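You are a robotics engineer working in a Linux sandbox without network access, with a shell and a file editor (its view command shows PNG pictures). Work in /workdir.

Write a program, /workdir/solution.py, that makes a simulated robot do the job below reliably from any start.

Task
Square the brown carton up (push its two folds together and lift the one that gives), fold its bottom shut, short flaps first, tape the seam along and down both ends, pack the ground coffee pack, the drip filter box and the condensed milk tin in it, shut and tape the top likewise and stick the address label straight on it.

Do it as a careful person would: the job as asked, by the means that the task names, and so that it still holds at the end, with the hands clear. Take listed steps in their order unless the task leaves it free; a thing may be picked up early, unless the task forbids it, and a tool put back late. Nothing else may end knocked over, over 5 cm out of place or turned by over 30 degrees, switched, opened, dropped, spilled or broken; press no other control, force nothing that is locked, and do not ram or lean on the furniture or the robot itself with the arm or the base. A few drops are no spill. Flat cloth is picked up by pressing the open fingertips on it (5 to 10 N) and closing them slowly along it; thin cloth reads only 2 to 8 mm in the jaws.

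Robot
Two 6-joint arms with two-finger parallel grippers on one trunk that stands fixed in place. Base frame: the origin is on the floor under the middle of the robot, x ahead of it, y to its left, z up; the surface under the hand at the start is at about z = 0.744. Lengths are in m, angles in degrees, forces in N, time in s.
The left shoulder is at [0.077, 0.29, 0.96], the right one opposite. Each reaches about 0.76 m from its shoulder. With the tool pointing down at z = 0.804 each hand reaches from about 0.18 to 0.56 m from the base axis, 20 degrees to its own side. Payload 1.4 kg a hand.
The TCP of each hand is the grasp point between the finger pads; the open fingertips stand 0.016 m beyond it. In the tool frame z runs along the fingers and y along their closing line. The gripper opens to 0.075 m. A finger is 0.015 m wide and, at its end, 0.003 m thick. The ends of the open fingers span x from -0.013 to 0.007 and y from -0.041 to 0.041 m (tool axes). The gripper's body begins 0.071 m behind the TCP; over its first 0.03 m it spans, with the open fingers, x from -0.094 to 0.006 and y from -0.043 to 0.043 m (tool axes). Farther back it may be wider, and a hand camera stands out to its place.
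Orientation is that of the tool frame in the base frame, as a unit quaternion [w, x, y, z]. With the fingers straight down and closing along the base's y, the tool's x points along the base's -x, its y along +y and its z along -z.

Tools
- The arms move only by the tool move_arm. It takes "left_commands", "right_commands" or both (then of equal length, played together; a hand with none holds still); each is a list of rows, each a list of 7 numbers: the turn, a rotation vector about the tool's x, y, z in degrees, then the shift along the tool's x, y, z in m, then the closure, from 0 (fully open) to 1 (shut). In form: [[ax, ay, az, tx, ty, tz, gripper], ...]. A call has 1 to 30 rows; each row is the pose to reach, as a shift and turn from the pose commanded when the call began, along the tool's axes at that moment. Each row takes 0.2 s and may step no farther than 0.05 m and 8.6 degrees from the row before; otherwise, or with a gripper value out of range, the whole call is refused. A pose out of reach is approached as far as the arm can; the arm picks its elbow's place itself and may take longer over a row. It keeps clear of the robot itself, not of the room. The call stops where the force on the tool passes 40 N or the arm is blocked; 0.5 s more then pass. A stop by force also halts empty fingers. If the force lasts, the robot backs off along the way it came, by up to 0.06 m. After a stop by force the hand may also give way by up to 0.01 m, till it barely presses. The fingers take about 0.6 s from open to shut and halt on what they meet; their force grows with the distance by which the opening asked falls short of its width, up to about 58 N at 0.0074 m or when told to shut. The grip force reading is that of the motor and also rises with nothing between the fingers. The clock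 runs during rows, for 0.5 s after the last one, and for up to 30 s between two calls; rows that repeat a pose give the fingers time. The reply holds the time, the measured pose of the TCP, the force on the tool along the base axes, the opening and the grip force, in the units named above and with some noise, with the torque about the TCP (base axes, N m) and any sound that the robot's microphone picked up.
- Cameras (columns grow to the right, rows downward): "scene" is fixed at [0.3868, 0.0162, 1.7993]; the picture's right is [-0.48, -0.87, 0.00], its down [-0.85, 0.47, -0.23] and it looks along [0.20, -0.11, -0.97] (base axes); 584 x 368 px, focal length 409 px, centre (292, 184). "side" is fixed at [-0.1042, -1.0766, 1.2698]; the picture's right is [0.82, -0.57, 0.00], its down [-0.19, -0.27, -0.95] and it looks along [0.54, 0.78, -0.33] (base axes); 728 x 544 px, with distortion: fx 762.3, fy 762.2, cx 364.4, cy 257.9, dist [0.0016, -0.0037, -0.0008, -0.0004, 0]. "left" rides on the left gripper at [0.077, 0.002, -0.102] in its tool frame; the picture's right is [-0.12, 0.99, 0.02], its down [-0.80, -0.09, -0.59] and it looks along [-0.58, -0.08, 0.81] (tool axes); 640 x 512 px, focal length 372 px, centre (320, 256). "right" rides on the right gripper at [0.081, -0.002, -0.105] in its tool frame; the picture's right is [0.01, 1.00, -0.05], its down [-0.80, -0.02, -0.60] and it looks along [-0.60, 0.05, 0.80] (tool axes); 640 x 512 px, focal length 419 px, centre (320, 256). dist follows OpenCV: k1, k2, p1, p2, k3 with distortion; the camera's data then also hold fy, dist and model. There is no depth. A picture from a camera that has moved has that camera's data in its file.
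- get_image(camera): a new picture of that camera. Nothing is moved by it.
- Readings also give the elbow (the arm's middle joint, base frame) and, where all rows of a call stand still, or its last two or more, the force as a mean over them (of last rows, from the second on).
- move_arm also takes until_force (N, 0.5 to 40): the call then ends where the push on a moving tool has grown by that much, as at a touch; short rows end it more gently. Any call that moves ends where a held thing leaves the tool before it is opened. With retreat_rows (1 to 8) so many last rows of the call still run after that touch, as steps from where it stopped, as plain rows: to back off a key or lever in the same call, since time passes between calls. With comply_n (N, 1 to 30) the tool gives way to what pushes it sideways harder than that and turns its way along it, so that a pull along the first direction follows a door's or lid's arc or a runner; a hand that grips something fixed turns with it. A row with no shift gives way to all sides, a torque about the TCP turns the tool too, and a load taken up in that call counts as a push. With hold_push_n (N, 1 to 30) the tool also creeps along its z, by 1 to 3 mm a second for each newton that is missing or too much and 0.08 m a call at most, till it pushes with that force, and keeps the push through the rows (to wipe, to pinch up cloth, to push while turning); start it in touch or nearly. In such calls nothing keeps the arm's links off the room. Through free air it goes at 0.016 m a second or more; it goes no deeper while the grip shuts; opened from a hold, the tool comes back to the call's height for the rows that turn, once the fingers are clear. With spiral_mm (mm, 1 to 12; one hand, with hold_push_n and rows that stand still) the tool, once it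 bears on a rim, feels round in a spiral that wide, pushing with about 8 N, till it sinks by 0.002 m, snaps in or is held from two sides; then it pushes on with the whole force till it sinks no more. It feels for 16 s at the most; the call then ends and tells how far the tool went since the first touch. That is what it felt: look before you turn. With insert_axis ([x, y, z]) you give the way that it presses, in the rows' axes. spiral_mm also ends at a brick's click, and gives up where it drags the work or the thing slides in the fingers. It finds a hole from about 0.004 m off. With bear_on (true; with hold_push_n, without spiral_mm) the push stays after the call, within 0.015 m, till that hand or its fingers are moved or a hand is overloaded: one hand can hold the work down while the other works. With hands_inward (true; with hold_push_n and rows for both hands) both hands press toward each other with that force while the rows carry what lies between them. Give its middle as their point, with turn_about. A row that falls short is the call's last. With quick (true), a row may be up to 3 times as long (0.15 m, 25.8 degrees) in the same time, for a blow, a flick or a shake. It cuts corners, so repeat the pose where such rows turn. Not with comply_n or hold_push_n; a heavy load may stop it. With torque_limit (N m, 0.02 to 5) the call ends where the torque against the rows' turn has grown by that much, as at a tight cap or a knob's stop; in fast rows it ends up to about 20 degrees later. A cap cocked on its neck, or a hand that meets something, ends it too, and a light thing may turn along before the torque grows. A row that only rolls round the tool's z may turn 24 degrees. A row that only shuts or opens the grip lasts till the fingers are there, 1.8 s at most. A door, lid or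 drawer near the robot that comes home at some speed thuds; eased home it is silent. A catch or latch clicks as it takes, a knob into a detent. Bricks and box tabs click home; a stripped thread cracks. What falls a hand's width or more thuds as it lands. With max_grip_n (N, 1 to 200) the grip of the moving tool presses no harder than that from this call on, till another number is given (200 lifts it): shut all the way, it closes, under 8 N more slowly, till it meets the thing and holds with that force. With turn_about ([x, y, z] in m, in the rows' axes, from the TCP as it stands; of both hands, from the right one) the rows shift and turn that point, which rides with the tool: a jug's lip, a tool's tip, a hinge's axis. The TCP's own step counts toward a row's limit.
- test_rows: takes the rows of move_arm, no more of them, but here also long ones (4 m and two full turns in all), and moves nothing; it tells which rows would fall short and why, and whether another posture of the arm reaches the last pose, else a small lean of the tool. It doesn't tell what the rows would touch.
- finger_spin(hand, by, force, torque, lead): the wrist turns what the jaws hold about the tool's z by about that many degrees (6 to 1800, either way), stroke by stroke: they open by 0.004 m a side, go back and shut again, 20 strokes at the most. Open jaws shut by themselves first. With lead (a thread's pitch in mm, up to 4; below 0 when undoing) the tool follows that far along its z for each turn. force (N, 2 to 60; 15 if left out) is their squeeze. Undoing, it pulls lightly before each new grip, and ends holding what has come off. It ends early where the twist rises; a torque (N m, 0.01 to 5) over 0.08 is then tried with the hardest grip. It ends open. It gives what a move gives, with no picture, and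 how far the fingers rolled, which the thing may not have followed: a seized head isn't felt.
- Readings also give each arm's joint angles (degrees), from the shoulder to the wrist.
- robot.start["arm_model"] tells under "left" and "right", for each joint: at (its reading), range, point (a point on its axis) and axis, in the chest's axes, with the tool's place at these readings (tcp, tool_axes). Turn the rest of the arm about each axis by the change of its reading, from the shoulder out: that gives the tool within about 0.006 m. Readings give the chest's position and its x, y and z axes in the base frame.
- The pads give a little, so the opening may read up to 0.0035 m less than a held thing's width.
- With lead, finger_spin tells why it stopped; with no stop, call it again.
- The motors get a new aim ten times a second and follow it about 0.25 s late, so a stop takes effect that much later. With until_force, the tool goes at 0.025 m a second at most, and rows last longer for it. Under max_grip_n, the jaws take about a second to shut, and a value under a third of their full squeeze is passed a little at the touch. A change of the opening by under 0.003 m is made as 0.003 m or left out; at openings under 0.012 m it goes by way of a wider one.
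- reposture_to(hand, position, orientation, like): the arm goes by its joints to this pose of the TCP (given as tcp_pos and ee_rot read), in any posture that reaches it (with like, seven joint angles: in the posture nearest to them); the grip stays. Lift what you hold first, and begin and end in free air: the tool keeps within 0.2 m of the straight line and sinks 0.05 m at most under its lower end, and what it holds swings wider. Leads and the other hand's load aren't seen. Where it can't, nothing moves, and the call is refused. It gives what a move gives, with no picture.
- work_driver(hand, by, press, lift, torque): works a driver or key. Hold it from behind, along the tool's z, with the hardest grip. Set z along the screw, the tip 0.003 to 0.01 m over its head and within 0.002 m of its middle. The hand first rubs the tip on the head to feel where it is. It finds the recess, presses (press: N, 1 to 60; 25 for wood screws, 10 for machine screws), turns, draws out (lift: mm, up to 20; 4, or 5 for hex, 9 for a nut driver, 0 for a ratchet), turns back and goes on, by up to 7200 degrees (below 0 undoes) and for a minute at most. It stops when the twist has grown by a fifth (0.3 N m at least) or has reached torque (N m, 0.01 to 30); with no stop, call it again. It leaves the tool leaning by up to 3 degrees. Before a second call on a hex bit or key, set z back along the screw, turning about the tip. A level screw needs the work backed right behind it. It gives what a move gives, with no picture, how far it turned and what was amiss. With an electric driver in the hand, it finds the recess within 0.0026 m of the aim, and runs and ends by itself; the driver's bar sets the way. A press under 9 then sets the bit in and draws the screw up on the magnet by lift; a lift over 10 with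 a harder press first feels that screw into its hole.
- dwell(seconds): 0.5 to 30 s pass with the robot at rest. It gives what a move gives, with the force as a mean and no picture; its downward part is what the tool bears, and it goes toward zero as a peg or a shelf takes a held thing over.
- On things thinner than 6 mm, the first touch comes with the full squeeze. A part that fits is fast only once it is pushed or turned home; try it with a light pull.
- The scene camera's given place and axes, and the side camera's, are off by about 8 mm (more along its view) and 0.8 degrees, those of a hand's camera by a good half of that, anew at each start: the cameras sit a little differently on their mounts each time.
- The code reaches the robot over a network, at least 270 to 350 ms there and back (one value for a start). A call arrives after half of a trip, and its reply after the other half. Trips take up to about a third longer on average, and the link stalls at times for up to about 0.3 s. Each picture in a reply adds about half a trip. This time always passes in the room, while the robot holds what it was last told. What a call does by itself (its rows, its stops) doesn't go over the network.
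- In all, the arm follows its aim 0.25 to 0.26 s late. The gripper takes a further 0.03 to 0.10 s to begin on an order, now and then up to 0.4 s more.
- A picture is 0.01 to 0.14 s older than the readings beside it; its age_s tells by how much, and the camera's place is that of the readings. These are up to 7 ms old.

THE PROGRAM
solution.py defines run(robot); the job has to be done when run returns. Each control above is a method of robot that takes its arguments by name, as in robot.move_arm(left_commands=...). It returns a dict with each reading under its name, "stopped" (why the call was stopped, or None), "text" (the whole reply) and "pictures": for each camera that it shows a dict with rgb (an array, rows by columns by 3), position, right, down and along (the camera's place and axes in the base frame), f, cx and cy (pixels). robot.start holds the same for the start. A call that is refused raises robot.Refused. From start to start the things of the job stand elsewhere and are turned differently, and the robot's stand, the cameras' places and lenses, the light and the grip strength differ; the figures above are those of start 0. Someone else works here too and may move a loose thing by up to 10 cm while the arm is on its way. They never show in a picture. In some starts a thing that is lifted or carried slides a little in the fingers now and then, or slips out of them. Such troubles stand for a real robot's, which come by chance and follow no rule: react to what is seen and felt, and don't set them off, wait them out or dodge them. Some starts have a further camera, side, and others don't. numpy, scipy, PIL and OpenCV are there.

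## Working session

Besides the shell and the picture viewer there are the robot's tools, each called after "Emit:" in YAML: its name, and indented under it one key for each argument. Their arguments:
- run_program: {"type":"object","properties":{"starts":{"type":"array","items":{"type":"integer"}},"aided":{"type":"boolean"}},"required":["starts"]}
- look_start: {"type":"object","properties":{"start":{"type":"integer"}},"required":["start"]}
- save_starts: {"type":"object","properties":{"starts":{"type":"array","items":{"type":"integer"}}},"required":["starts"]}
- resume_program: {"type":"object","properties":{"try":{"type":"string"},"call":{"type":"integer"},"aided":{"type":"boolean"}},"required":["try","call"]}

Start 0 reads:
time_s: 0.0
left_tcp_pos: [0.3053, 0.13, 0.976]
left_ee_rot: [-0.004, 0.005, 1.0, -0.002]
left_wrist_force: [-0.7, -0.1, 0.3]
left_torque: [-0.01, -0.01, 0.03]
left_finger_gap: 0.075
left_gripper_force: 0.0
left_joint angles: [30.3, 14.3, 0.0, 89.4, 76.6, 89.6, 29.6]
left_elbow: [0.1341, 0.2569, 1.216]
right_tcp_pos: [0.2996, -0.1472, 0.9754]
right_ee_rot: [0.001, -0.004, 1.0, 0.005]
right_wrist_force: [0.4, 0.7, 0.0]
right_torque: [0.01, -0.02, 0.01]
right_finger_gap: 0.075
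right_gripper_force: 0.0
right_joint angles: [28.2, 10.7, 0.0, 93.9, 75.1, 89.5, 27.6]
right_elbow: [0.1211, -0.2681, 1.2189]
chest position: [0.0, 0.0001, 0.9601]
chest axes: [[1.0, -0.0004, 0.0], [0.0004, 1.0, 0.0], [0.0, 0.0, 1.0]]
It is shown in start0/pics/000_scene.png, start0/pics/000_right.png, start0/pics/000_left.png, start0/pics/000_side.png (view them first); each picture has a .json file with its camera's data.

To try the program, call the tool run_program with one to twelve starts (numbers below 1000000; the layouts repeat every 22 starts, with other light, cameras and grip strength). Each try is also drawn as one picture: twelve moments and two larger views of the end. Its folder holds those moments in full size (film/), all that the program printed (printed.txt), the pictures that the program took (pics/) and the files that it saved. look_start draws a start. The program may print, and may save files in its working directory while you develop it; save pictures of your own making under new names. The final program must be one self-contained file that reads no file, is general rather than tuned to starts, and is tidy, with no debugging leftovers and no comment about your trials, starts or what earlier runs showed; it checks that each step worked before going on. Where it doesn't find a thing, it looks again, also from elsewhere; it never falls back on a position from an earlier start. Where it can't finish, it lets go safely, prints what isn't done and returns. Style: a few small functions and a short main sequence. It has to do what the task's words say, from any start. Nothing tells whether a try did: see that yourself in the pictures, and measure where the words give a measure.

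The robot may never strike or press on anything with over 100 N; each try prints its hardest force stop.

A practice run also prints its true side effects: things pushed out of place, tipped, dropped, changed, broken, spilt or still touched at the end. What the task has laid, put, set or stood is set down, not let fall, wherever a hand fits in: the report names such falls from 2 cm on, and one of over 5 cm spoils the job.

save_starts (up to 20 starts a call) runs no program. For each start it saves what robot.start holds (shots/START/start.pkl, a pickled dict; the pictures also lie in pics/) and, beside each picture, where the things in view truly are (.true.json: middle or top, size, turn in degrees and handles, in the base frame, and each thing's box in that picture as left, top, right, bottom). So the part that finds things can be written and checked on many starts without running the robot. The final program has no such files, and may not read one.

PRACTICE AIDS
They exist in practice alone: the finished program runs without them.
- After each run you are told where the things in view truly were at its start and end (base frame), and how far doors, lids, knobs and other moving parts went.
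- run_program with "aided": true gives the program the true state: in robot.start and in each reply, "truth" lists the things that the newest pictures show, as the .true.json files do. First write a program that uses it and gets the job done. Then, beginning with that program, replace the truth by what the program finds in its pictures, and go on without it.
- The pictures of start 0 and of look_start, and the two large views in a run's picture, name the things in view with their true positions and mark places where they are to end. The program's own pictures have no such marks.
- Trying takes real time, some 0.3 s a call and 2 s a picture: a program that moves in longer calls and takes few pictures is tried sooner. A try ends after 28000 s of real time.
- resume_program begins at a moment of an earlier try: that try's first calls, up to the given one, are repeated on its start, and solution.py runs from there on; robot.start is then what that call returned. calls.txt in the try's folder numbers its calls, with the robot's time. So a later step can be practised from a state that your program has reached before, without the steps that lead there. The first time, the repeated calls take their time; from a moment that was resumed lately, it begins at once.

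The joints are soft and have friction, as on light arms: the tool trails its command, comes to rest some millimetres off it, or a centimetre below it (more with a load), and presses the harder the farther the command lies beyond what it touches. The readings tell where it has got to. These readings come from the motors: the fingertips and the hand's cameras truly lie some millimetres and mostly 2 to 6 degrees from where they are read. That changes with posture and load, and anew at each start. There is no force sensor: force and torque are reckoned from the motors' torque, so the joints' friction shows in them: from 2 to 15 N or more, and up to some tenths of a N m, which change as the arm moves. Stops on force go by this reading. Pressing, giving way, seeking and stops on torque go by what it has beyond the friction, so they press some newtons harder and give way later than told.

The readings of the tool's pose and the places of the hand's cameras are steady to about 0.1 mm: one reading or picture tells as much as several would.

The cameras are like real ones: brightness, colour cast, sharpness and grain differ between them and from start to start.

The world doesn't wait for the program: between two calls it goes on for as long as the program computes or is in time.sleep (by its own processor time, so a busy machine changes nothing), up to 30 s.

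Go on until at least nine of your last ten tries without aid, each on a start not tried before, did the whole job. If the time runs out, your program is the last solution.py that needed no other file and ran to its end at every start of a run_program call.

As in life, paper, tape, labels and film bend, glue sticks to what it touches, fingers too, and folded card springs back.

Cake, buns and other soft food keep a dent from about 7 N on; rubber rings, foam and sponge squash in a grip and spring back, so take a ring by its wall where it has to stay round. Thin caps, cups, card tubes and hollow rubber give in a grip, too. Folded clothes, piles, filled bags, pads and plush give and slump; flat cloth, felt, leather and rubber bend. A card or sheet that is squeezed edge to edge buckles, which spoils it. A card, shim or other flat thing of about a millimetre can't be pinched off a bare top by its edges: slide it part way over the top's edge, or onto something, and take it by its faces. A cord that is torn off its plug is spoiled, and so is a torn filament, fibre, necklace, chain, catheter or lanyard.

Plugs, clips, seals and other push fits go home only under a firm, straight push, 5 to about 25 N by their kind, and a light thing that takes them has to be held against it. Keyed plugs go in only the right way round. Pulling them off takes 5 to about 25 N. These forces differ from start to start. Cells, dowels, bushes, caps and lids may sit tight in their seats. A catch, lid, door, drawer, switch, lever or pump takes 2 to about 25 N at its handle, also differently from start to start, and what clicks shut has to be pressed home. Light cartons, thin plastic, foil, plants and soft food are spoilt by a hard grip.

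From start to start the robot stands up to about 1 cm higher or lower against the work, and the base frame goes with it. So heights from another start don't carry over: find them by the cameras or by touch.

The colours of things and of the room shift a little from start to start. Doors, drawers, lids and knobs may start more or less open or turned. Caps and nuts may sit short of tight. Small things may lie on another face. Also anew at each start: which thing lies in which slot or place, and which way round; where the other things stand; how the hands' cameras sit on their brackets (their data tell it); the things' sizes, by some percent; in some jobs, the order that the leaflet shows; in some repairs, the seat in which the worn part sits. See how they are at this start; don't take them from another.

```bash
cd /workdir && ls -laR . | head -50 && cat start0/pics/*.json; nproc; free -g; python3 -c "import cv2, scipy, numpy; print(cv2.__version__, scipy.__version__, numpy.__version__)"
```

```text
.:
total 16
drwxr-xr-x  4 agent agent 4096 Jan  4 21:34 .
drwxr-xr-x 22 root  root  4096 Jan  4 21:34 ..
drwxr-xr-x  2 agent agent 4096 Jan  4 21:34 pics
drwxr-xr-x  3 agent agent 4096 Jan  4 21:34 start0

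./pics:
total 8
drwxr-xr-x 2 agent agent 4096 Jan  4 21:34 .
drwxr-xr-x 4 agent agent 4096 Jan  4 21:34 ..

./start0:
total 12
drwxr-xr-x 3 agent agent 4096 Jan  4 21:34 .
drwxr-xr-x 4 agent agent 4096 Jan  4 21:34 ..
drwxr-xr-x 2 agent agent 4096 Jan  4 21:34 pics

./start0/pics:
total 1760
drwxr-xr-x 2 agent agent   4096 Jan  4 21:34 .
drwxr-xr-x 3 agent agent   4096 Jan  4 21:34 ..
-rw-r--r-- 1 agent agent    200 Jan  1  1970 000_left.json
-rw-r--r-- 1 agent agent 448453 Jan  1  1970 000_left.png
-rw-r--r-- 1 agent agent    197 Jan  1  1970 000_right.json
-rw-r--r-- 1 agent agent 468386 Jan  1  1970 000_right.png
-rw-r--r-- 1 agent agent    199 Jan  1  1970 000_scene.json
-rw-r--r-- 1 agent agent 338561 Jan  1  1970 000_scene.png
-rw-r--r-- 1 agent agent    280 Jan  1  1970 000_side.json
-rw-r--r-- 1 agent agent 513273 Jan  1  1970 000_side.png
{"position": [0.2301, 0.1325, 1.0783], "right": [0.1327, 0.9909, -0.0208], "down": [0.8081, -0.0961, 0.5812], "along": [0.5739, -0.0939, -0.8135], "f": 371.8, "cx": 320.0, "cy": 256.0, "age_s": 0.031}{"position": [0.2178, -0.15, 1.0793], "right": [-0.0216, 0.9979, 0.0608], "down": [0.7962, -0.0196, 0.6047], "along": [0.6047, 0.0615, -0.794], "f": 418.9, "cx": 320.0, "cy": 256.0, "age_s": 0.026}{"position": [0.3868, 0.0162, 1.7993], "right": [-0.4845, -0.8748, 0.0], "down": [-0.8519, 0.4718, -0.2272], "along": [0.1988, -0.1101, -0.9738], "f": 409.3, "cx": 292.0, "cy": 184.0, "age_s": 0.052}{"position": [-0.1042, -1.0766, 1.2698], "right": [0.8212, -0.5706, 0.0], "down": [-0.1861, -0.2678, -0.9454], "along": [0.5395, 0.7763, -0.3261], "f": 762.3, "cx": 364.4, "cy": 257.9, "fy": 762.2, "dist": [0.0016, -0.0037, -0.0008, -0.0004, 0], "model": "radial", "age_s": 0.033}2
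               total        used        free      shared  buff/cache   available
Mem:               3           0           3           0           0           3
Swap:              0           0           0
4.12.0 1.16.1 2.3.5
```

View /workdir/start0/pics/000_scene.png

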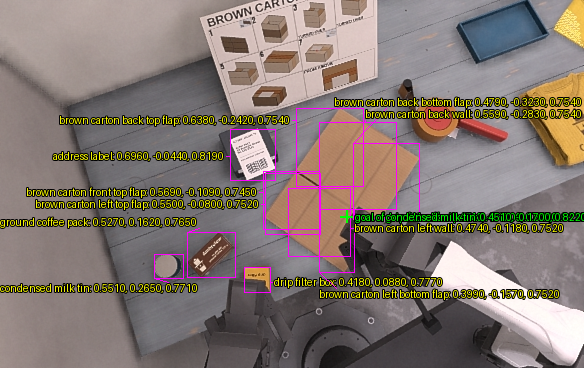

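View /workdir/start0/pics/000_side.png

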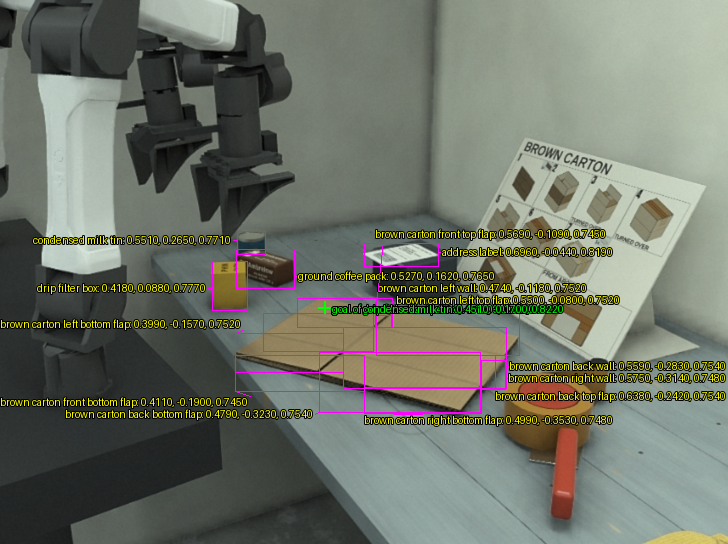

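View /workdir/start0/pics/000_left.png

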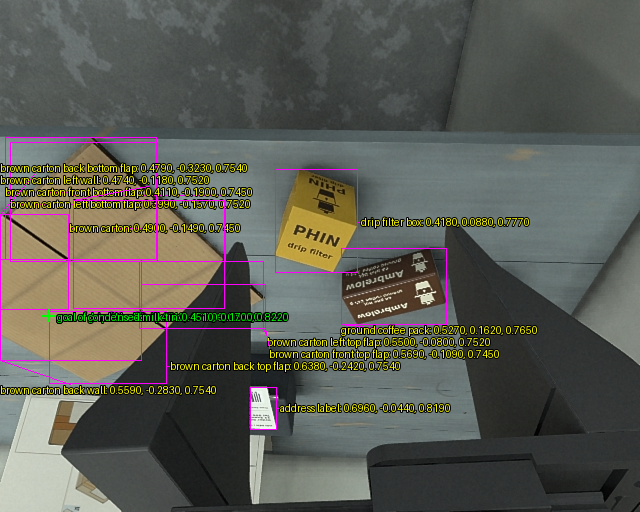

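View /workdir/start0/pics/000_right.png

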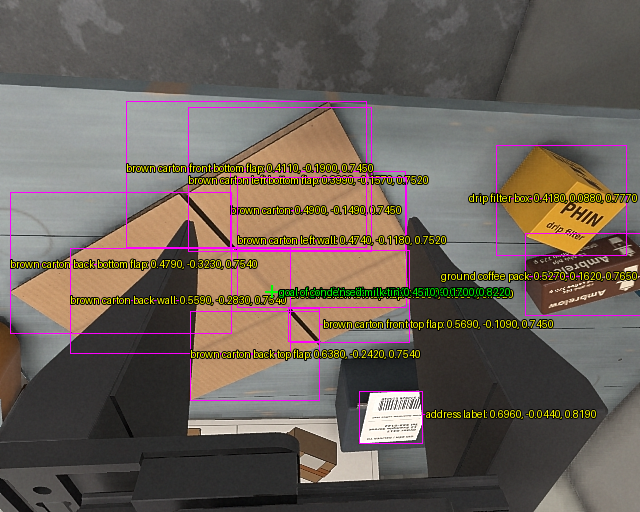

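Emit:
save_starts:
  starts: [0,1,2,3,4,5,6,7,8,9,10,11]

```text
shots/0: start.pkl, pics/000_scene.true.json, pics/000_right.true.json, pics/000_left.true.json, pics/000_side.true.json
shots/1: start.pkl, pics/000_scene.true.json, pics/000_right.true.json, pics/000_left.true.json, pics/000_side.true.json
shots/2: start.pkl, pics/000_scene.true.json, pics/000_right.true.json, pics/000_left.true.json, pics/000_side.true.json
shots/3: start.pkl, pics/000_scene.true.json, pics/000_right.true.json, pics/000_left.true.json, pics/000_side.true.json
shots/4: start.pkl, pics/000_scene.true.json, pics/000_right.true.json, pics/000_left.true.json, pics/000_side.true.json
shots/5: start.pkl, pics/000_scene.true.json, pics/000_right.true.json, pics/000_left.true.json, pics/000_side.true.json
shots/6: start.pkl, pics/000_scene.true.json, pics/000_right.true.json, pics/000_left.true.json, pics/000_side.true.json
shots/7: start.pkl, pics/000_scene.true.json, pics/000_right.true.json, pics/000_left.true.json, pics/000_side.true.json
shots/8: start.pkl, pics/000_scene.true.json, pics/000_right.true.json, pics/000_left.true.json, pics/000_side.true.json
shots/9: start.pkl, pics/000_scene.true.json, pics/000_right.true.json, pics/000_left.true.json, pics/000_side.true.json
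shots/10: start.pkl, pics/000_scene.true.json, pics/000_right.true.json, pics/000_left.true.json, pics/000_side.true.json
shots/11: start.pkl, pics/000_scene.true.json, pics/000_right.true.json, pics/000_left.true.json, pics/000_side.true.json
```

```bash
cd /workdir && ls -R shots/0 && python3 -c "
import pickle, json
d=pickle.load(open('shots/0/start.pkl','rb'))
for k,v in d.items():
    if k=='pictures':
        for c,p in v.items(): print(c,{a:(b.shape if a=='rgb' else b) for a,b in p.items()})
    else: print(k,v)
for c in ['scene']:
    j=json.load(open(f'shots/0/pics/000_{c}.true.json'))
    print(json.dumps(j))
"
```

```text
shots/0:
pics
start.pkl

shots/0/pics:
000_left.json
000_left.png
000_left.true.json
000_right.json
000_right.png
000_right.true.json
000_scene.json
000_scene.png
000_scene.true.json
000_side.json
000_side.png
000_side.true.json
stopped None
text time_s: 0.0
left_tcp_pos: [0.3053, 0.13, 0.976]
left_ee_rot: [-0.004, 0.005, 1.0, -0.002]
left_wrist_force: [-0.7, -0.1, 0.3]
left_torque: [-0.01, -0.01, 0.03]
left_finger_gap: 0.075
left_gripper_force: 0.0
left_joint angles: [30.3, 14.3, 0.0, 89.4, 76.6, 89.6, 29.6]
left_elbow: [0.1341, 0.2569, 1.216]
right_tcp_pos: [0.2996, -0.1472, 0.9754]
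right_ee_rot: [0.001, -0.004, 1.0, 0.005]
right_wrist_force: [0.4, 0.7, 0.0]
right_torque: [0.01, -0.02, 0.01]
right_finger_gap: 0.075
right_gripper_force: 0.0
right_joint angles: [28.2, 10.7, 0.0, 93.9, 75.1, 89.5, 27.6]
right_elbow: [0.1211, -0.2681, 1.2189]
chest position: [0.0, 0.0001, 0.9601]
chest axes: [[1.0, -0.0004, 0.0], [0.0004, 1.0, 0.0], [0.0, 0.0, 1.0]]
time_s 0.0
left_tcp_pos [0.3053, 0.13, 0.976]
left_ee_rot [-0.004, 0.005, 1.0, -0.002]
left_wrist_force [-0.7, -0.1, 0.3]
left_torque [-0.01, -0.01, 0.03]
left_finger_gap 0.075
left_gripper_force 0.0
left_joint angles [30.3, 14.3, 0.0, 89.4, 76.6, 89.6, 29.6]
left_elbow [0.1341, 0.2569, 1.216]
right_tcp_pos [0.2996, -0.1472, 0.9754]
right_ee_rot [0.001, -0.004, 1.0, 0.005]
right_wrist_force [0.4, 0.7, 0.0]
right_torque [0.01, -0.02, 0.01]
right_finger_gap 0.075
right_gripper_force 0.0
right_joint angles [28.2, 10.7, 0.0, 93.9, 75.1, 89.5, 27.6]
right_elbow [0.1211, -0.2681, 1.2189]
chest position [0.0, 0.0001, 0.9601]
chest axes [[1.0, -0.0004, 0.0], [0.0004, 1.0, 0.0], [0.0, 0.0, 1.0]]
scene {'position': array([0.3868, 0.0162, 1.7993]), 'right': array([-0.4845, -0.8748,  0.    ]), 'down': array([-0.8519,  0.4718, -0.2272]), 'along': array([ 0.1988, -0.1101, -0.9738]), 'f': 409.3, 'cx': 292.0, 'cy': 184.0, 'age_s': 0.052, 'rgb': (368, 584, 3)}
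right {'position': array([ 0.2178, -0.15  ,  1.0793]), 'right': array([-0.0216,  0.9979,  0.0608]), 'down': array([ 0.7962, -0.0196,  0.6047]), 'along': array([ 0.6047,  0.0615, -0.794 ]), 'f': 418.9, 'cx': 320.0, 'cy': 256.0, 'age_s': 0.026, 'rgb': (512, 640, 3)}
left {'position': array([0.2301, 0.1325, 1.0783]), 'right': array([ 0.1327,  0.9909, -0.0208]), 'down': array([ 0.8081, -0.0961,  0.5812]), 'along': array([ 0.5739, -0.0939, -0.8135]), 'f': 371.8, 'cx': 320.0, 'cy': 256.0, 'age_s': 0.031, 'rgb': (512, 640, 3)}
side {'position': array([-0.1042, -1.0766,  1.2698]), 'right': array([ 0.8212, -0.5706,  0.    ]), 'down': array([-0.1861, -0.2678, -0.9454]), 'along': array([ 0.5395,  0.7763, -0.3261]), 'f': 762.3, 'cx': 364.4, 'cy': 257.9, 'fy': 762.2, 'dist': array([ 0.0016, -0.0037, -0.0008, -0.0004,  0.    ]), 'model': 'radial', 'age_s': 0.033, 'rgb': (544, 728, 3)}
arm_model {'left': {'at': [30.26, 14.31, 0.0, 89.44, 76.6, 89.55, 29.64], 'range': [[-148.0, 173.0], [-88.0, 118.0], [0.0, 0.0], [2.0, 175.0], [-88.0, 88.0], [2.0, 178.0], [-118.0, 118.0]], 'point': [[0.06, 0.3, -0.0409], [0.0773, 0.2899, 0.0], [0.0773, 0.2899, 0.0], [0.1336, 0.257, 0.2558], [0.3515, 0.1299, 0.2559], [0.3852, 0.1102, 0.1816], [0.3508, 0.13, 0.1466]], 'axis': [[0.0, 0.0, -1.0], [0.5039, 0.8637, 0.0], [0.0, 0.0, 0.0], [0.5039, 0.8637, 0.0], [0.5039, 0.8637, 0.0], [0.8637, -0.5039, -0.006], [0.0091, 0.0038, 1.0]], 'slides': [False, False, False, False, False, False, False], 'tcp': [0.3056, 0.13, 0.016], 'tool_axes': [[-0.9999, 0.0108, 0.0091], [0.0107, 0.9999, -0.0039], [-0.0091, -0.0038, -1.0]]}, 'right': {'at': [28.17, 10.66, 0.0, 93.94, 75.09, 89.52, 27.63], 'range': [[-148.0, 173.0], [-88.0, 118.0], [0.0, 0.0], [2.0, 175.0], [-88.0, 88.0], [2.0, 178.0], [-118.0, 118.0]], 'point': [[0.06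, -0.3, -0.0409], [0.0776, -0.2905, 0.0], [0.0776, -0.2905, 0.0], [0.1207, -0.2675, 0.2594], [0.343, -0.1484, 0.2557], [0.3782, -0.1296, 0.1819], [0.3434, -0.1479, 0.1464]], 'axis': [[0.0, 0.0, 1.0], [-0.4721, 0.8816, 0.0], [0.0, 0.0, 0.0], [-0.4721, 0.8816, 0.0], [-0.4721, 0.8816, 0.0], [-0.8816, -0.4721, -0.0053], [0.0008, 0.0098, -1.0]], 'slides': [False, False, False, False, False, False, False], 'tcp': [0.2995, -0.147, 0.0154], 'tool_axes': [[-1.0, -0.0094, -0.0009], [-0.0094, 0.9999, 0.0098], [0.0008, 0.0098, -1.0]]}}
{"time_s": 0.0, "things": [{"name": "brown carton", "centre": [0.49, -0.149, 0.745], "size": [0.22, 0.101, 0.004], "yaw": -63.0, "tilt": 0, "foot_top_z": [0.744, 0.747]}, {"name": "ground coffee pack", "centre": [0.527, 0.162, 0.765], "size": [0.107, 0.052, 0.043], "yaw": -74.0, "tilt": 0, "foot_top_z": [0.744, 0.787], "box": [187, 232, 235, 277]}, {"name": "brown carton inside", "top": [0.451, -0.17, 0.822], "size": [0.208, 0.138], "yaw": -63.0}, {"name": "drip filter box", "centre": [0.418, 0.088, 0.777], "size": [0.058, 0.058, 0.067], "yaw": 64.0, "tilt": 0, "foot_top_z": [0.744, 0.811], "box": [244, 267, 270, 292]}, {"name": "condensed milk tin", "centre": [0.551, 0.265, 0.771], "size": [0.055, 0.055, 0.056], "yaw": 113.0, "tilt": 0, "foot_top_z": [0.744, 0.799], "box": [154, 254, 183, 278]}, {"name": "address label", "centre": [0.696, -0.044, 0.819], "size": [0.076, 0.114, 0.0], "yaw": -95.0, "tilt": 0, "foot_top_z": [0.818, 0.819], "box": [230, 129, 275, 180]}, {"name": "brown carton left bottom flap", "centre": [0.399, -0.157, 0.752], "handles": [[0.383, -0.192, 0.753]], "moves": "turns", "axis": [0.46, -0.89, 0.03], "pivot": [0.433, -0.14, 0.752], "now": 0.0, "shut_open": [90.0, 0.0], "box": [319, 209, 354, 272]}, {"name": "brown carton front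 bottom flap", "centre": [0.411, -0.19, 0.745], "handles": [[0.368, -0.172, 0.745]], "moves": "turns", "axis": [-0.46, 0.89, 0.0], "pivot": [0.445, -0.173, 0.745], "now": 0.0, "shut_open": [90.0, 0.0]}, {"name": "brown carton left wall", "centre": [0.474, -0.118, 0.752], "moves": "turns", "axis": [-0.89, -0.46, 0.0], "pivot": [0.508, -0.185, 0.753], "now": 2.0, "shut_open": [90.0, 0.0], "box": [288, 188, 350, 256]}, {"name": "brown carton back bottom flap", "centre": [0.479, -0.323, 0.754], "handles": [[0.469, -0.369, 0.754]], "moves": "turns", "axis": [0.46, -0.89, 0.0], "pivot": [0.513, -0.306, 0.754], "now": 0.0, "shut_open": [90.0, 0.0], "box": [353, 143, 419, 219]}, {"name": "brown carton left top flap", "centre": [0.55, -0.08, 0.752], "handles": [[0.576, -0.066, 0.752]], "moves": "turns", "axis": [-0.46, 0.89, -0.03], "pivot": [0.516, -0.097, 0.752], "now": 0.0, "shut_open": [90.0, 0.0], "box": [265, 173, 320, 234]}, {"name": "brown carton front top flap", "centre": [0.569, -0.109, 0.745], "handles": [[0.596, -0.095, 0.745]], "moves": "turns", "axis": [0.46, -0.89, 0.0], "pivot": [0.535, -0.126, 0.745], "now": 0.0, "shut_open": [90.0, 0.0], "box": [263, 171, 319, 229]}, {"name": "brown carton right bottom flap", "centre": [0.499, -0.353, 0.748], "handles": [[0.462, -0.345, 0.747]], "moves": "turns", "axis": [-0.46, 0.89, -0.03], "pivot": [0.533, -0.335, 0.748], "now": -0.0, "shut_open": [90.0, 0.0]}, {"name": "brown carton back wall", "centre": [0.559, -0.283, 0.754], "moves": "turns", "axis": [-0.89, -0.46, 0.0], "pivot": [0.609, -0.381, 0.753], "now": 178.0, "shut_open": [90.0, 0.0], "box": [319, 122, 396, 209]}, {"name": "brown carton right wall", "centre": [0.575, -0.314, 0.748], "moves": "turns", "axis": [-0.89, -0.46, 0.0], "pivot": [0.54, -0.247, 0.747], "now":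 2.0, "shut_open": [90.0, 0.0]}, {"name": "brown carton back top flap", "centre": [0.638, -0.242, 0.754], "handles": [[0.664, -0.229, 0.754]], "moves": "turns", "axis": [-0.46, 0.89, 0.0], "pivot": [0.604, -0.26, 0.754], "now": 0.0, "shut_open": [90.0, 0.0], "box": [296, 108, 363, 186]}]}
```

```bash
cd /workdir && python3 -c "
import pickle, json
for s in range(12):
    seen={}
    for c in ['scene','left','right','side']:
        j=json.load(open(f'shots/{s}/pics/000_{c}.true.json'))
        for t in j['things']: seen[t['name']]=t
    print('---',s)
    for n,t in seen.items():
        if 'flap' in n or 'wall' in n: continue
        print(n,{k:v for k,v in t.items() if k not in('name','box')})
    d=pickle.load(open(f'shots/{s}/start.pkl','rb'))
    for c,p in d['pictures'].items(): print(c,p['position'],p['along'],p['f'],p['rgb'].shape, p.get('dist'))
" 
python3 -c "
from PIL import Image
ims=[Image.open(f'shots/{s}/pics/000_scene.png') for s in range(12)]
print([i.size for i in ims])
W=Image.new('RGB',(3*660,4*480))
for k,i in enumerate(ims):
    i.thumbnail((660,480)); W.paste(i,((k%3)*660,(k//3)*480))
W.save('pics/all_scene.png')
"
```

```text
--- 0
brown carton {'centre': [0.49, -0.149, 0.745], 'size': [0.22, 0.101, 0.004], 'yaw': -63.0, 'tilt': 0, 'foot_top_z': [0.744, 0.747]}
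ground coffee pack {'centre': [0.527, 0.162, 0.765], 'size': [0.107, 0.052, 0.043], 'yaw': -74.0, 'tilt': 0, 'foot_top_z': [0.744, 0.787]}
brown carton inside {'top': [0.451, -0.17, 0.822], 'size': [0.208, 0.138], 'yaw': -63.0}
drip filter box {'centre': [0.418, 0.088, 0.777], 'size': [0.058, 0.058, 0.067], 'yaw': 64.0, 'tilt': 0, 'foot_top_z': [0.744, 0.811]}
condensed milk tin {'centre': [0.551, 0.265, 0.771], 'size': [0.055, 0.055, 0.056], 'yaw': 113.0, 'tilt': 0, 'foot_top_z': [0.744, 0.799]}
address label {'centre': [0.696, -0.044, 0.819], 'size': [0.076, 0.114, 0.0], 'yaw': -95.0, 'tilt': 0, 'foot_top_z': [0.818, 0.819]}
scene [0.3868 0.0162 1.7993] [ 0.1988 -0.1101 -0.9738] 409.3 (368, 584, 3) None
right [ 0.2178 -0.15    1.0793] [ 0.6047  0.0615 -0.794 ] 418.9 (512, 640, 3) None
left [0.2301 0.1325 1.0783] [ 0.5739 -0.0939 -0.8135] 371.8 (512, 640, 3) None
side [-0.1042 -1.0766  1.2698] [ 0.5395  0.7763 -0.3261] 762.3 (544, 728, 3) [ 0.0016 -0.0037 -0.0008 -0.0004  0.    ]
--- 1
brown carton {'centre': [0.448, -0.153, 0.743], 'size': [0.22, 0.101, 0.004], 'yaw': -87.0, 'tilt': 0, 'foot_top_z': [0.741, 0.745]}
ground coffee pack {'centre': [0.428, 0.091, 0.762], 'size': [0.108, 0.052, 0.043], 'yaw': 97.0, 'tilt': 0, 'foot_top_z': [0.741, 0.784]}
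brown carton inside {'top': [0.403, -0.155, 0.82], 'size': [0.208, 0.138], 'yaw': -87.0}
drip filter box {'centre': [0.544, 0.176, 0.775], 'size': [0.058, 0.058, 0.068], 'yaw': -92.0, 'tilt': 0, 'foot_top_z': [0.741, 0.809]}
condensed milk tin {'centre': [0.505, 0.03, 0.768], 'size': [0.053, 0.053, 0.054], 'yaw': -46.0, 'tilt': 0, 'foot_top_z': [0.741, 0.795]}
address label {'centre': [0.682, 0.113, 0.816], 'size': [0.076, 0.114, 0.0], 'yaw': -126.0, 'tilt': 0, 'foot_top_z': [0.816, 0.817]}
scene [0.3558 0.2062 1.7423] [ 0.0944 -0.3638 -0.9267] 416.4 (368, 584, 3) None
right [ 0.2581 -0.2052  1.0763] [ 0.5613  0.0989 -0.8216] 378.8 (512, 640, 3) None
left [0.2314 0.1116 1.0765] [ 0.6378 -0.1273 -0.7596] 416.7 (512, 640, 3) None
side [-0.0728 -0.7821  1.0731] [ 0.6771  0.6984 -0.2318] 747.2 (544, 728, 3) [ 0.0021 -0.0177  0.0006 -0.0007  0.    ]
--- 2
brown carton {'centre': [0.457, -0.057, 0.737], 'size': [0.22, 0.101, 0.004], 'yaw': -83.0, 'tilt': 0, 'foot_top_z': [0.735, 0.739]}
ground coffee pack {'centre': [0.344, 0.247, 0.758], 'size': [0.106, 0.052, 0.045], 'yaw': 87.0, 'tilt': 0, 'foot_top_z': [0.735, 0.78]}
brown carton inside {'top': [0.413, -0.063, 0.814], 'size': [0.208, 0.138], 'yaw': -83.0}
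drip filter box {'centre': [0.437, 0.111, 0.772], 'size': [0.058, 0.058, 0.073], 'yaw': -14.0, 'tilt': 0, 'foot_top_z': [0.735, 0.808]}
condensed milk tin {'centre': [0.489, 0.272, 0.764], 'size': [0.056, 0.056, 0.057], 'yaw': -115.0, 'tilt': 0, 'foot_top_z': [0.735, 0.792]}
address label {'centre': [0.594, 0.145, 0.81], 'size': [0.076, 0.114, 0.0], 'yaw': -108.0, 'tilt': 0, 'foot_top_z': [0.81, 0.811]}
label feeder {'centre': [0.619, 0.137, 0.773], 'size': [0.12, 0.118, 0.075], 'yaw': -108.0, 'tilt': 0, 'foot_top_z': [0.735, 0.81]}
scene [ 0.3163 -0.1084  1.798 ] [ 0.1654  0.0365 -0.9855] 403.4 (368, 584, 3) None
right [ 0.1825 -0.0775  1.0727] [ 0.6461  0.0404 -0.7622] 364.2 (512, 640, 3) None
left [0.2495 0.216  1.075 ] [ 0.6094 -0.035  -0.7921] 368.0 (512, 640, 3) None
side [-0.0141 -1.0794  1.3402] [ 0.4413  0.8088 -0.3887] 754.7 (544, 728, 3) [ 0.0081  0.0073  0.0002 -0.0002  0.    ]
--- 3
brown carton {'centre': [0.365, -0.091, 0.751], 'size': [0.22, 0.101, 0.004], 'yaw': -83.0, 'tilt': 0, 'foot_top_z': [0.749, 0.752]}
ground coffee pack {'centre': [0.311, 0.262, 0.77], 'size': [0.12, 0.059, 0.041], 'yaw': -73.0, 'tilt': 0, 'foot_top_z': [0.749, 0.79]}
brown carton inside {'top': [0.32, -0.096, 0.827], 'size': [0.208, 0.138], 'yaw': -83.0}
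drip filter box {'centre': [0.309, 0.133, 0.784], 'size': [0.056, 0.056, 0.07], 'yaw': -24.0, 'tilt': 0, 'foot_top_z': [0.749, 0.819]}
condensed milk tin {'centre': [0.382, 0.287, 0.777], 'size': [0.056, 0.056, 0.057], 'yaw': -39.0, 'tilt': 0, 'foot_top_z': [0.749, 0.805]}
address label {'centre': [0.615, 0.224, 0.824], 'size': [0.076, 0.114, 0.0], 'yaw': -56.0, 'tilt': 0, 'foot_top_z': [0.823, 0.825]}
scene [ 0.6014 -0.0969  1.7611] [-0.1984  0.0851 -0.9764] 347.6 (368, 584, 3) None
right [ 0.181  -0.0784  1.1247] [ 0.6379  0.0849 -0.7653] 369.7 (512, 640, 3) None
left [0.2189 0.1509 1.1096] [ 0.6041 -0.1208 -0.7877] 357.2 (512, 640, 3) None
side [ 0.2358 -0.7799  1.269 ] [ 0.2245  0.8305 -0.5098] 680.6 (544, 728, 3) [-0.0339 -0.0128  0.002   0.0004  0.    ]
--- 4
brown carton {'centre': [0.413, -0.104, 0.744], 'size': [0.22, 0.101, 0.004], 'yaw': -91.0, 'tilt': 0, 'foot_top_z': [0.742, 0.746]}
ground coffee pack {'centre': [0.312, 0.159, 0.762], 'size': [0.117, 0.057, 0.04], 'yaw': -53.0, 'tilt': 0, 'foot_top_z': [0.742, 0.782]}
brown carton inside {'top': [0.368, -0.103, 0.821], 'size': [0.208, 0.138], 'yaw': -91.0}
drip filter box {'centre': [0.447, 0.067, 0.775], 'size': [0.059, 0.059, 0.066], 'yaw': 153.0, 'tilt': 0, 'foot_top_z': [0.742, 0.809]}
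condensed milk tin {'centre': [0.527, 0.267, 0.773], 'size': [0.06, 0.06, 0.061], 'yaw': 47.0, 'tilt': 0, 'foot_top_z': [0.742, 0.803]}
address label {'centre': [0.578, 0.123, 0.817], 'size': [0.076, 0.114, 0.0], 'yaw': -92.0, 'tilt': 0, 'foot_top_z': [0.817, 0.818]}
scene [0.0531 0.1911 2.0865] [ 0.3405 -0.1662 -0.9254] 505.5 (368, 584, 3) None
right [ 0.2195 -0.157   1.0784] [ 0.6247  0.0918 -0.7754] 431.7 (512, 640, 3) None
left [0.2199 0.1592 1.1111] [ 0.6051 -0.1059 -0.7891] 357.5 (512, 640, 3) None
side [-0.053  -0.7429  1.1361] [ 0.6383  0.7    -0.3201] 769.9 (544, 728, 3) [-0.0248  0.0363  0.0004  0.0004  0.    ]
--- 5
ground coffee pack {'centre': [0.433, -0.04, 0.77], 'size': [0.11, 0.053, 0.045], 'yaw': -178.0, 'tilt': 0, 'foot_top_z': [0.748, 0.793]}
brown carton inside {'top': [0.392, -0.244, 0.826], 'size': [0.208, 0.138], 'yaw': -117.0}
drip filter box {'centre': [0.602, 0.035, 0.783], 'size': [0.056, 0.056, 0.07], 'yaw': 174.0, 'tilt': 0, 'foot_top_z': [0.748, 0.818]}
condensed milk tin {'centre': [0.497, 0.081, 0.775], 'size': [0.054, 0.054, 0.055], 'yaw': -158.0, 'tilt': 0, 'foot_top_z': [0.748, 0.802]}
address label {'centre': [0.707, -0.139, 0.823], 'size': [0.076, 0.114, 0.0], 'yaw': -133.0, 'tilt': 0, 'foot_top_z': [0.822, 0.824]}
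red tape gun {'centre': [0.196, -0.513, 0.777], 'size': [0.307, 0.125, 0.058], 'yaw': -16.0, 'tilt': 0, 'foot_top_z': [0.748, 0.806], 'handles': [[0.102, -0.504, 0.777]]}
scene [0.5136 0.2012 1.8206] [-0.084  -0.3649 -0.9273] 457.8 (368, 584, 3) None
right [ 0.193  -0.1915  1.1393] [ 0.5825  0.1231 -0.8034] 376.3 (512, 640, 3) None
left [0.2188 0.4035 1.0862] [ 0.5724 -0.0123 -0.8199] 378.0 (512, 640, 3) None
side [-0.355  -0.6801  1.2049] [ 0.773   0.5445 -0.3256] 692.3 (544, 728, 3) [-0.0142  0.0086  0.0001  0.      0.    ]
--- 6
brown carton {'centre': [0.434, -0.053, 0.744], 'size': [0.22, 0.101, 0.004], 'yaw': -111.0, 'tilt': 0, 'foot_top_z': [0.742, 0.746]}
ground coffee pack {'centre': [0.393, 0.255, 0.764], 'size': [0.124, 0.061, 0.043], 'yaw': -136.0, 'tilt': 0, 'foot_top_z': [0.742, 0.785]}
brown carton inside {'top': [0.392, -0.037, 0.821], 'size': [0.208, 0.138], 'yaw': -111.0}
drip filter box {'centre': [0.435, 0.117, 0.777], 'size': [0.053, 0.053, 0.069], 'yaw': -115.0, 'tilt': 0, 'foot_top_z': [0.742, 0.811]}
condensed milk tin {'centre': [0.488, 0.223, 0.771], 'size': [0.057, 0.057, 0.058], 'yaw': 74.0, 'tilt': 0, 'foot_top_z': [0.742, 0.8]}
address label {'centre': [0.583, 0.144, 0.817], 'size': [0.076, 0.114, 0.0], 'yaw': -93.0, 'tilt': 0, 'foot_top_z': [0.817, 0.818]}
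scene [0.7761 0.0275 1.7349] [-0.3792 -0.1065 -0.9191] 414.9 (368, 584, 3) None
right [ 0.1827 -0.0614  1.0792] [ 0.6656  0.0644 -0.7435] 417.6 (512, 640, 3) None
left [0.2094 0.162  1.0797] [ 0.5605 -0.0187 -0.828 ] 428.4 (512, 640, 3) None
side [ 0.2365 -0.8274  1.166 ] [ 0.2814  0.8951 -0.3459] 658.4 (544, 728, 3) [-0.0092  0.0031 -0.0013 -0.0003  0.    ]
--- 7
brown carton {'centre': [0.494, -0.155, 0.748], 'size': [0.22, 0.101, 0.004], 'yaw': -97.0, 'tilt': 0, 'foot_top_z': [0.746, 0.749]}
ground coffee pack {'centre': [0.479, 0.101, 0.767], 'size': [0.109, 0.053, 0.042], 'yaw': 92.0, 'tilt': 0, 'foot_top_z': [0.746, 0.787]}
brown carton inside {'top': [0.45, -0.149, 0.824], 'size': [0.208, 0.138], 'yaw': -97.0}
drip filter box {'centre': [0.531, 0.204, 0.779], 'size': [0.061, 0.061, 0.067], 'yaw': 179.0, 'tilt': 0, 'foot_top_z': [0.746, 0.813]}
condensed milk tin {'centre': [0.62, 0.028, 0.777], 'size': [0.062, 0.062, 0.063], 'yaw': -51.0, 'tilt': 0, 'foot_top_z': [0.746, 0.809]}
address label {'centre': [0.677, 0.175, 0.821], 'size': [0.076, 0.114, 0.0], 'yaw': -96.0, 'tilt': 0, 'foot_top_z': [0.82, 0.822]}
scene [ 0.3073 -0.2488  1.7293] [ 0.2583  0.1598 -0.9527] 458.7 (368, 584, 3) None
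right [ 0.2207 -0.1552  1.0826] [ 0.6199  0.0202 -0.7844] 401.3 (512, 640, 3) None
left [0.233  0.1215 1.082 ] [ 0.6376 -0.0291 -0.7699] 414.4 (512, 640, 3) None
side [-0.2062 -0.9969  1.234 ] [ 0.6153  0.7283 -0.3017] 732.5 (544, 728, 3) [0.0043 0.002  0.001  0.0002 0.    ]
--- 8
brown carton {'centre': [0.494, -0.217, 0.743], 'size': [0.22, 0.101, 0.004], 'yaw': -44.0, 'tilt': 0, 'foot_top_z': [0.741, 0.744]}
ground coffee pack {'centre': [0.449, 0.185, 0.764], 'size': [0.122, 0.06, 0.045], 'yaw': 105.0, 'tilt': 0, 'foot_top_z': [0.741, 0.786]}
brown carton inside {'top': [0.463, -0.249, 0.819], 'size': [0.208, 0.138], 'yaw': -44.0}
drip filter box {'centre': [0.461, 0.002, 0.776], 'size': [0.06, 0.06, 0.071], 'yaw': 32.0, 'tilt': 0, 'foot_top_z': [0.741, 0.812]}
condensed milk tin {'centre': [0.573, 0.234, 0.772], 'size': [0.061, 0.061, 0.062], 'yaw': 58.0, 'tilt': 0, 'foot_top_z': [0.741, 0.803]}
address label {'centre': [0.608, 0.057, 0.816], 'size': [0.076, 0.114, 0.0], 'yaw': -123.0, 'tilt': 0, 'foot_top_z': [0.815, 0.817]}
scene [ 0.3871 -0.2984  1.7811] [ 0.1701  0.1695 -0.9707] 484.0 (368, 584, 3) None
right [ 0.2496 -0.2201  1.0833] [ 0.5548  0.0798 -0.8282] 390.7 (512, 640, 3) None
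left [0.1748 0.0962 1.1154] [ 0.563  -0.0045 -0.8265] 363.6 (512, 640, 3) None
side [ 0.3646 -0.9471  1.1342] [ 0.1677  0.9364 -0.3084] 694.7 (544, 728, 3) [-0.0008 -0.0012 -0.0001  0.0006  0.    ]
--- 9
brown carton {'centre': [0.434, -0.158, 0.737], 'size': [0.22, 0.101, 0.004], 'yaw': -31.0, 'tilt': 0, 'foot_top_z': [0.736, 0.739]}
ground coffee pack {'centre': [0.395, 0.114, 0.755], 'size': [0.117, 0.057, 0.04], 'yaw': 49.0, 'tilt': 0, 'foot_top_z': [0.736, 0.775]}
brown carton inside {'top': [0.411, -0.196, 0.814], 'size': [0.208, 0.138], 'yaw': -31.0}
drip filter box {'centre': [0.522, 0.237, 0.768], 'size': [0.055, 0.055, 0.064], 'yaw': -166.0, 'tilt': 0, 'foot_top_z': [0.736, 0.799]}
condensed milk tin {'centre': [0.648, 0.287, 0.766], 'size': [0.059, 0.059, 0.06], 'yaw': 24.0, 'tilt': 0, 'foot_top_z': [0.736, 0.796]}
address label {'centre': [0.629, 0.093, 0.811], 'size': [0.076, 0.114, 0.0], 'yaw': -80.0, 'tilt': 0, 'foot_top_z': [0.81, 0.812]}
label feeder {'centre': [0.654, 0.098, 0.773], 'size': [0.12, 0.118, 0.075], 'yaw': -80.0, 'tilt': 0, 'foot_top_z': [0.736, 0.811]}
scene [ 0.316  -0.2721  1.7527] [ 0.2234  0.1923 -0.9556] 479.7 (368, 584, 3) None
right [ 0.2217 -0.1536  1.0659] [ 0.6559  0.1322 -0.7432] 398.7 (512, 640, 3) None
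left [0.2297 0.1235 1.0671] [ 0.5603 -0.0693 -0.8253] 421.1 (512, 640, 3) None
side [ 0.1635 -0.8163  1.1604] [ 0.3792  0.8569 -0.3493] 665.5 (544, 728, 3) [-0.0315  0.019  -0.0003 -0.0014  0.    ]
--- 10
brown carton {'centre': [0.413, 0.036, 0.738], 'size': [0.22, 0.101, 0.004], 'yaw': -72.0, 'tilt': 0, 'foot_top_z': [0.736, 0.739]}
ground coffee pack {'centre': [0.295, 0.343, 0.756], 'size': [0.108, 0.053, 0.041], 'yaw': 103.0, 'tilt': 0, 'foot_top_z': [0.736, 0.777]}
brown carton inside {'top': [0.371, 0.023, 0.814], 'size': [0.208, 0.138], 'yaw': -72.0}
drip filter box {'centre': [0.357, 0.188, 0.767], 'size': [0.054, 0.054, 0.063], 'yaw': 4.0, 'tilt': 0, 'foot_top_z': [0.736, 0.799]}
condensed milk tin {'centre': [0.413, 0.403, 0.763], 'size': [0.054, 0.054, 0.055], 'yaw': 115.0, 'tilt': 0, 'foot_top_z': [0.736, 0.791]}
address label {'centre': [0.564, 0.277, 0.811], 'size': [0.076, 0.114, 0.0], 'yaw': -87.0, 'tilt': 0, 'foot_top_z': [0.81, 0.812]}
scene [0.7254 0.0178 1.7358] [-0.3051  0.0713 -0.9497] 361.7 (368, 584, 3) None
right [0.194  0.0012 1.0671] [ 0.581   0.0467 -0.8126] 348.1 (512, 640, 3) None
left [0.2125 0.2707 1.0958] [ 0.6664 -0.0108 -0.7455] 363.2 (512, 640, 3) None
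side [ 0.1327 -0.6867  1.1778] [ 0.4037  0.8326 -0.3792] 724.8 (544, 728, 3) [-0.034   0.0148 -0.0004  0.0015  0.    ]
--- 11
brown carton {'centre': [0.456, -0.176, 0.734], 'size': [0.22, 0.101, 0.004], 'yaw': -5.0, 'tilt': 0, 'foot_top_z': [0.732, 0.736]}
ground coffee pack {'centre': [0.495, 0.18, 0.755], 'size': [0.109, 0.053, 0.045], 'yaw': 177.0, 'tilt': 0, 'foot_top_z': [0.732, 0.777]}
brown carton inside {'top': [0.452, -0.221, 0.811], 'size': [0.208, 0.138], 'yaw': -5.0}
drip filter box {'centre': [0.476, 0.062, 0.769], 'size': [0.061, 0.061, 0.072], 'yaw': -18.0, 'tilt': 0, 'foot_top_z': [0.732, 0.805]}
condensed milk tin {'centre': [0.458, 0.314, 0.76], 'size': [0.055, 0.055, 0.056], 'yaw': -136.0, 'tilt': 0, 'foot_top_z': [0.732, 0.788]}
address label {'centre': [0.68, 0.145, 0.808], 'size': [0.076, 0.114, 0.0], 'yaw': -82.0, 'tilt': 0, 'foot_top_z': [0.807, 0.808]}
red tape gun {'centre': [0.515, -0.49, 0.761], 'size': [0.307, 0.125, 0.058], 'yaw': -43.0, 'tilt': 0, 'foot_top_z': [0.732, 0.79], 'handles': [[0.434, -0.44, 0.761]]}
scene [0.3323 0.2241 1.7874] [ 0.1119 -0.2962 -0.9486] 339.6 (368, 584, 3) None
right [ 0.2501 -0.2159  1.0753] [ 0.584   0.1066 -0.8047] 420.8 (512, 640, 3) None
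left [0.2261 0.1216 1.0761] [ 0.6069 -0.0311 -0.7942] 356.4 (512, 640, 3) None
side [-0.1873 -1.0897  1.1164] [ 0.6024  0.776  -0.1869] 725.3 (544, 728, 3) [ 0.0327 -0.0106  0.     -0.0011  0.    ]
[(584, 368), (584, 368), (584, 368), (584, 368), (584, 368), (584, 368), (584, 368), (584, 368), (584, 368), (584, 368), (584, 368), (584, 368)]
```

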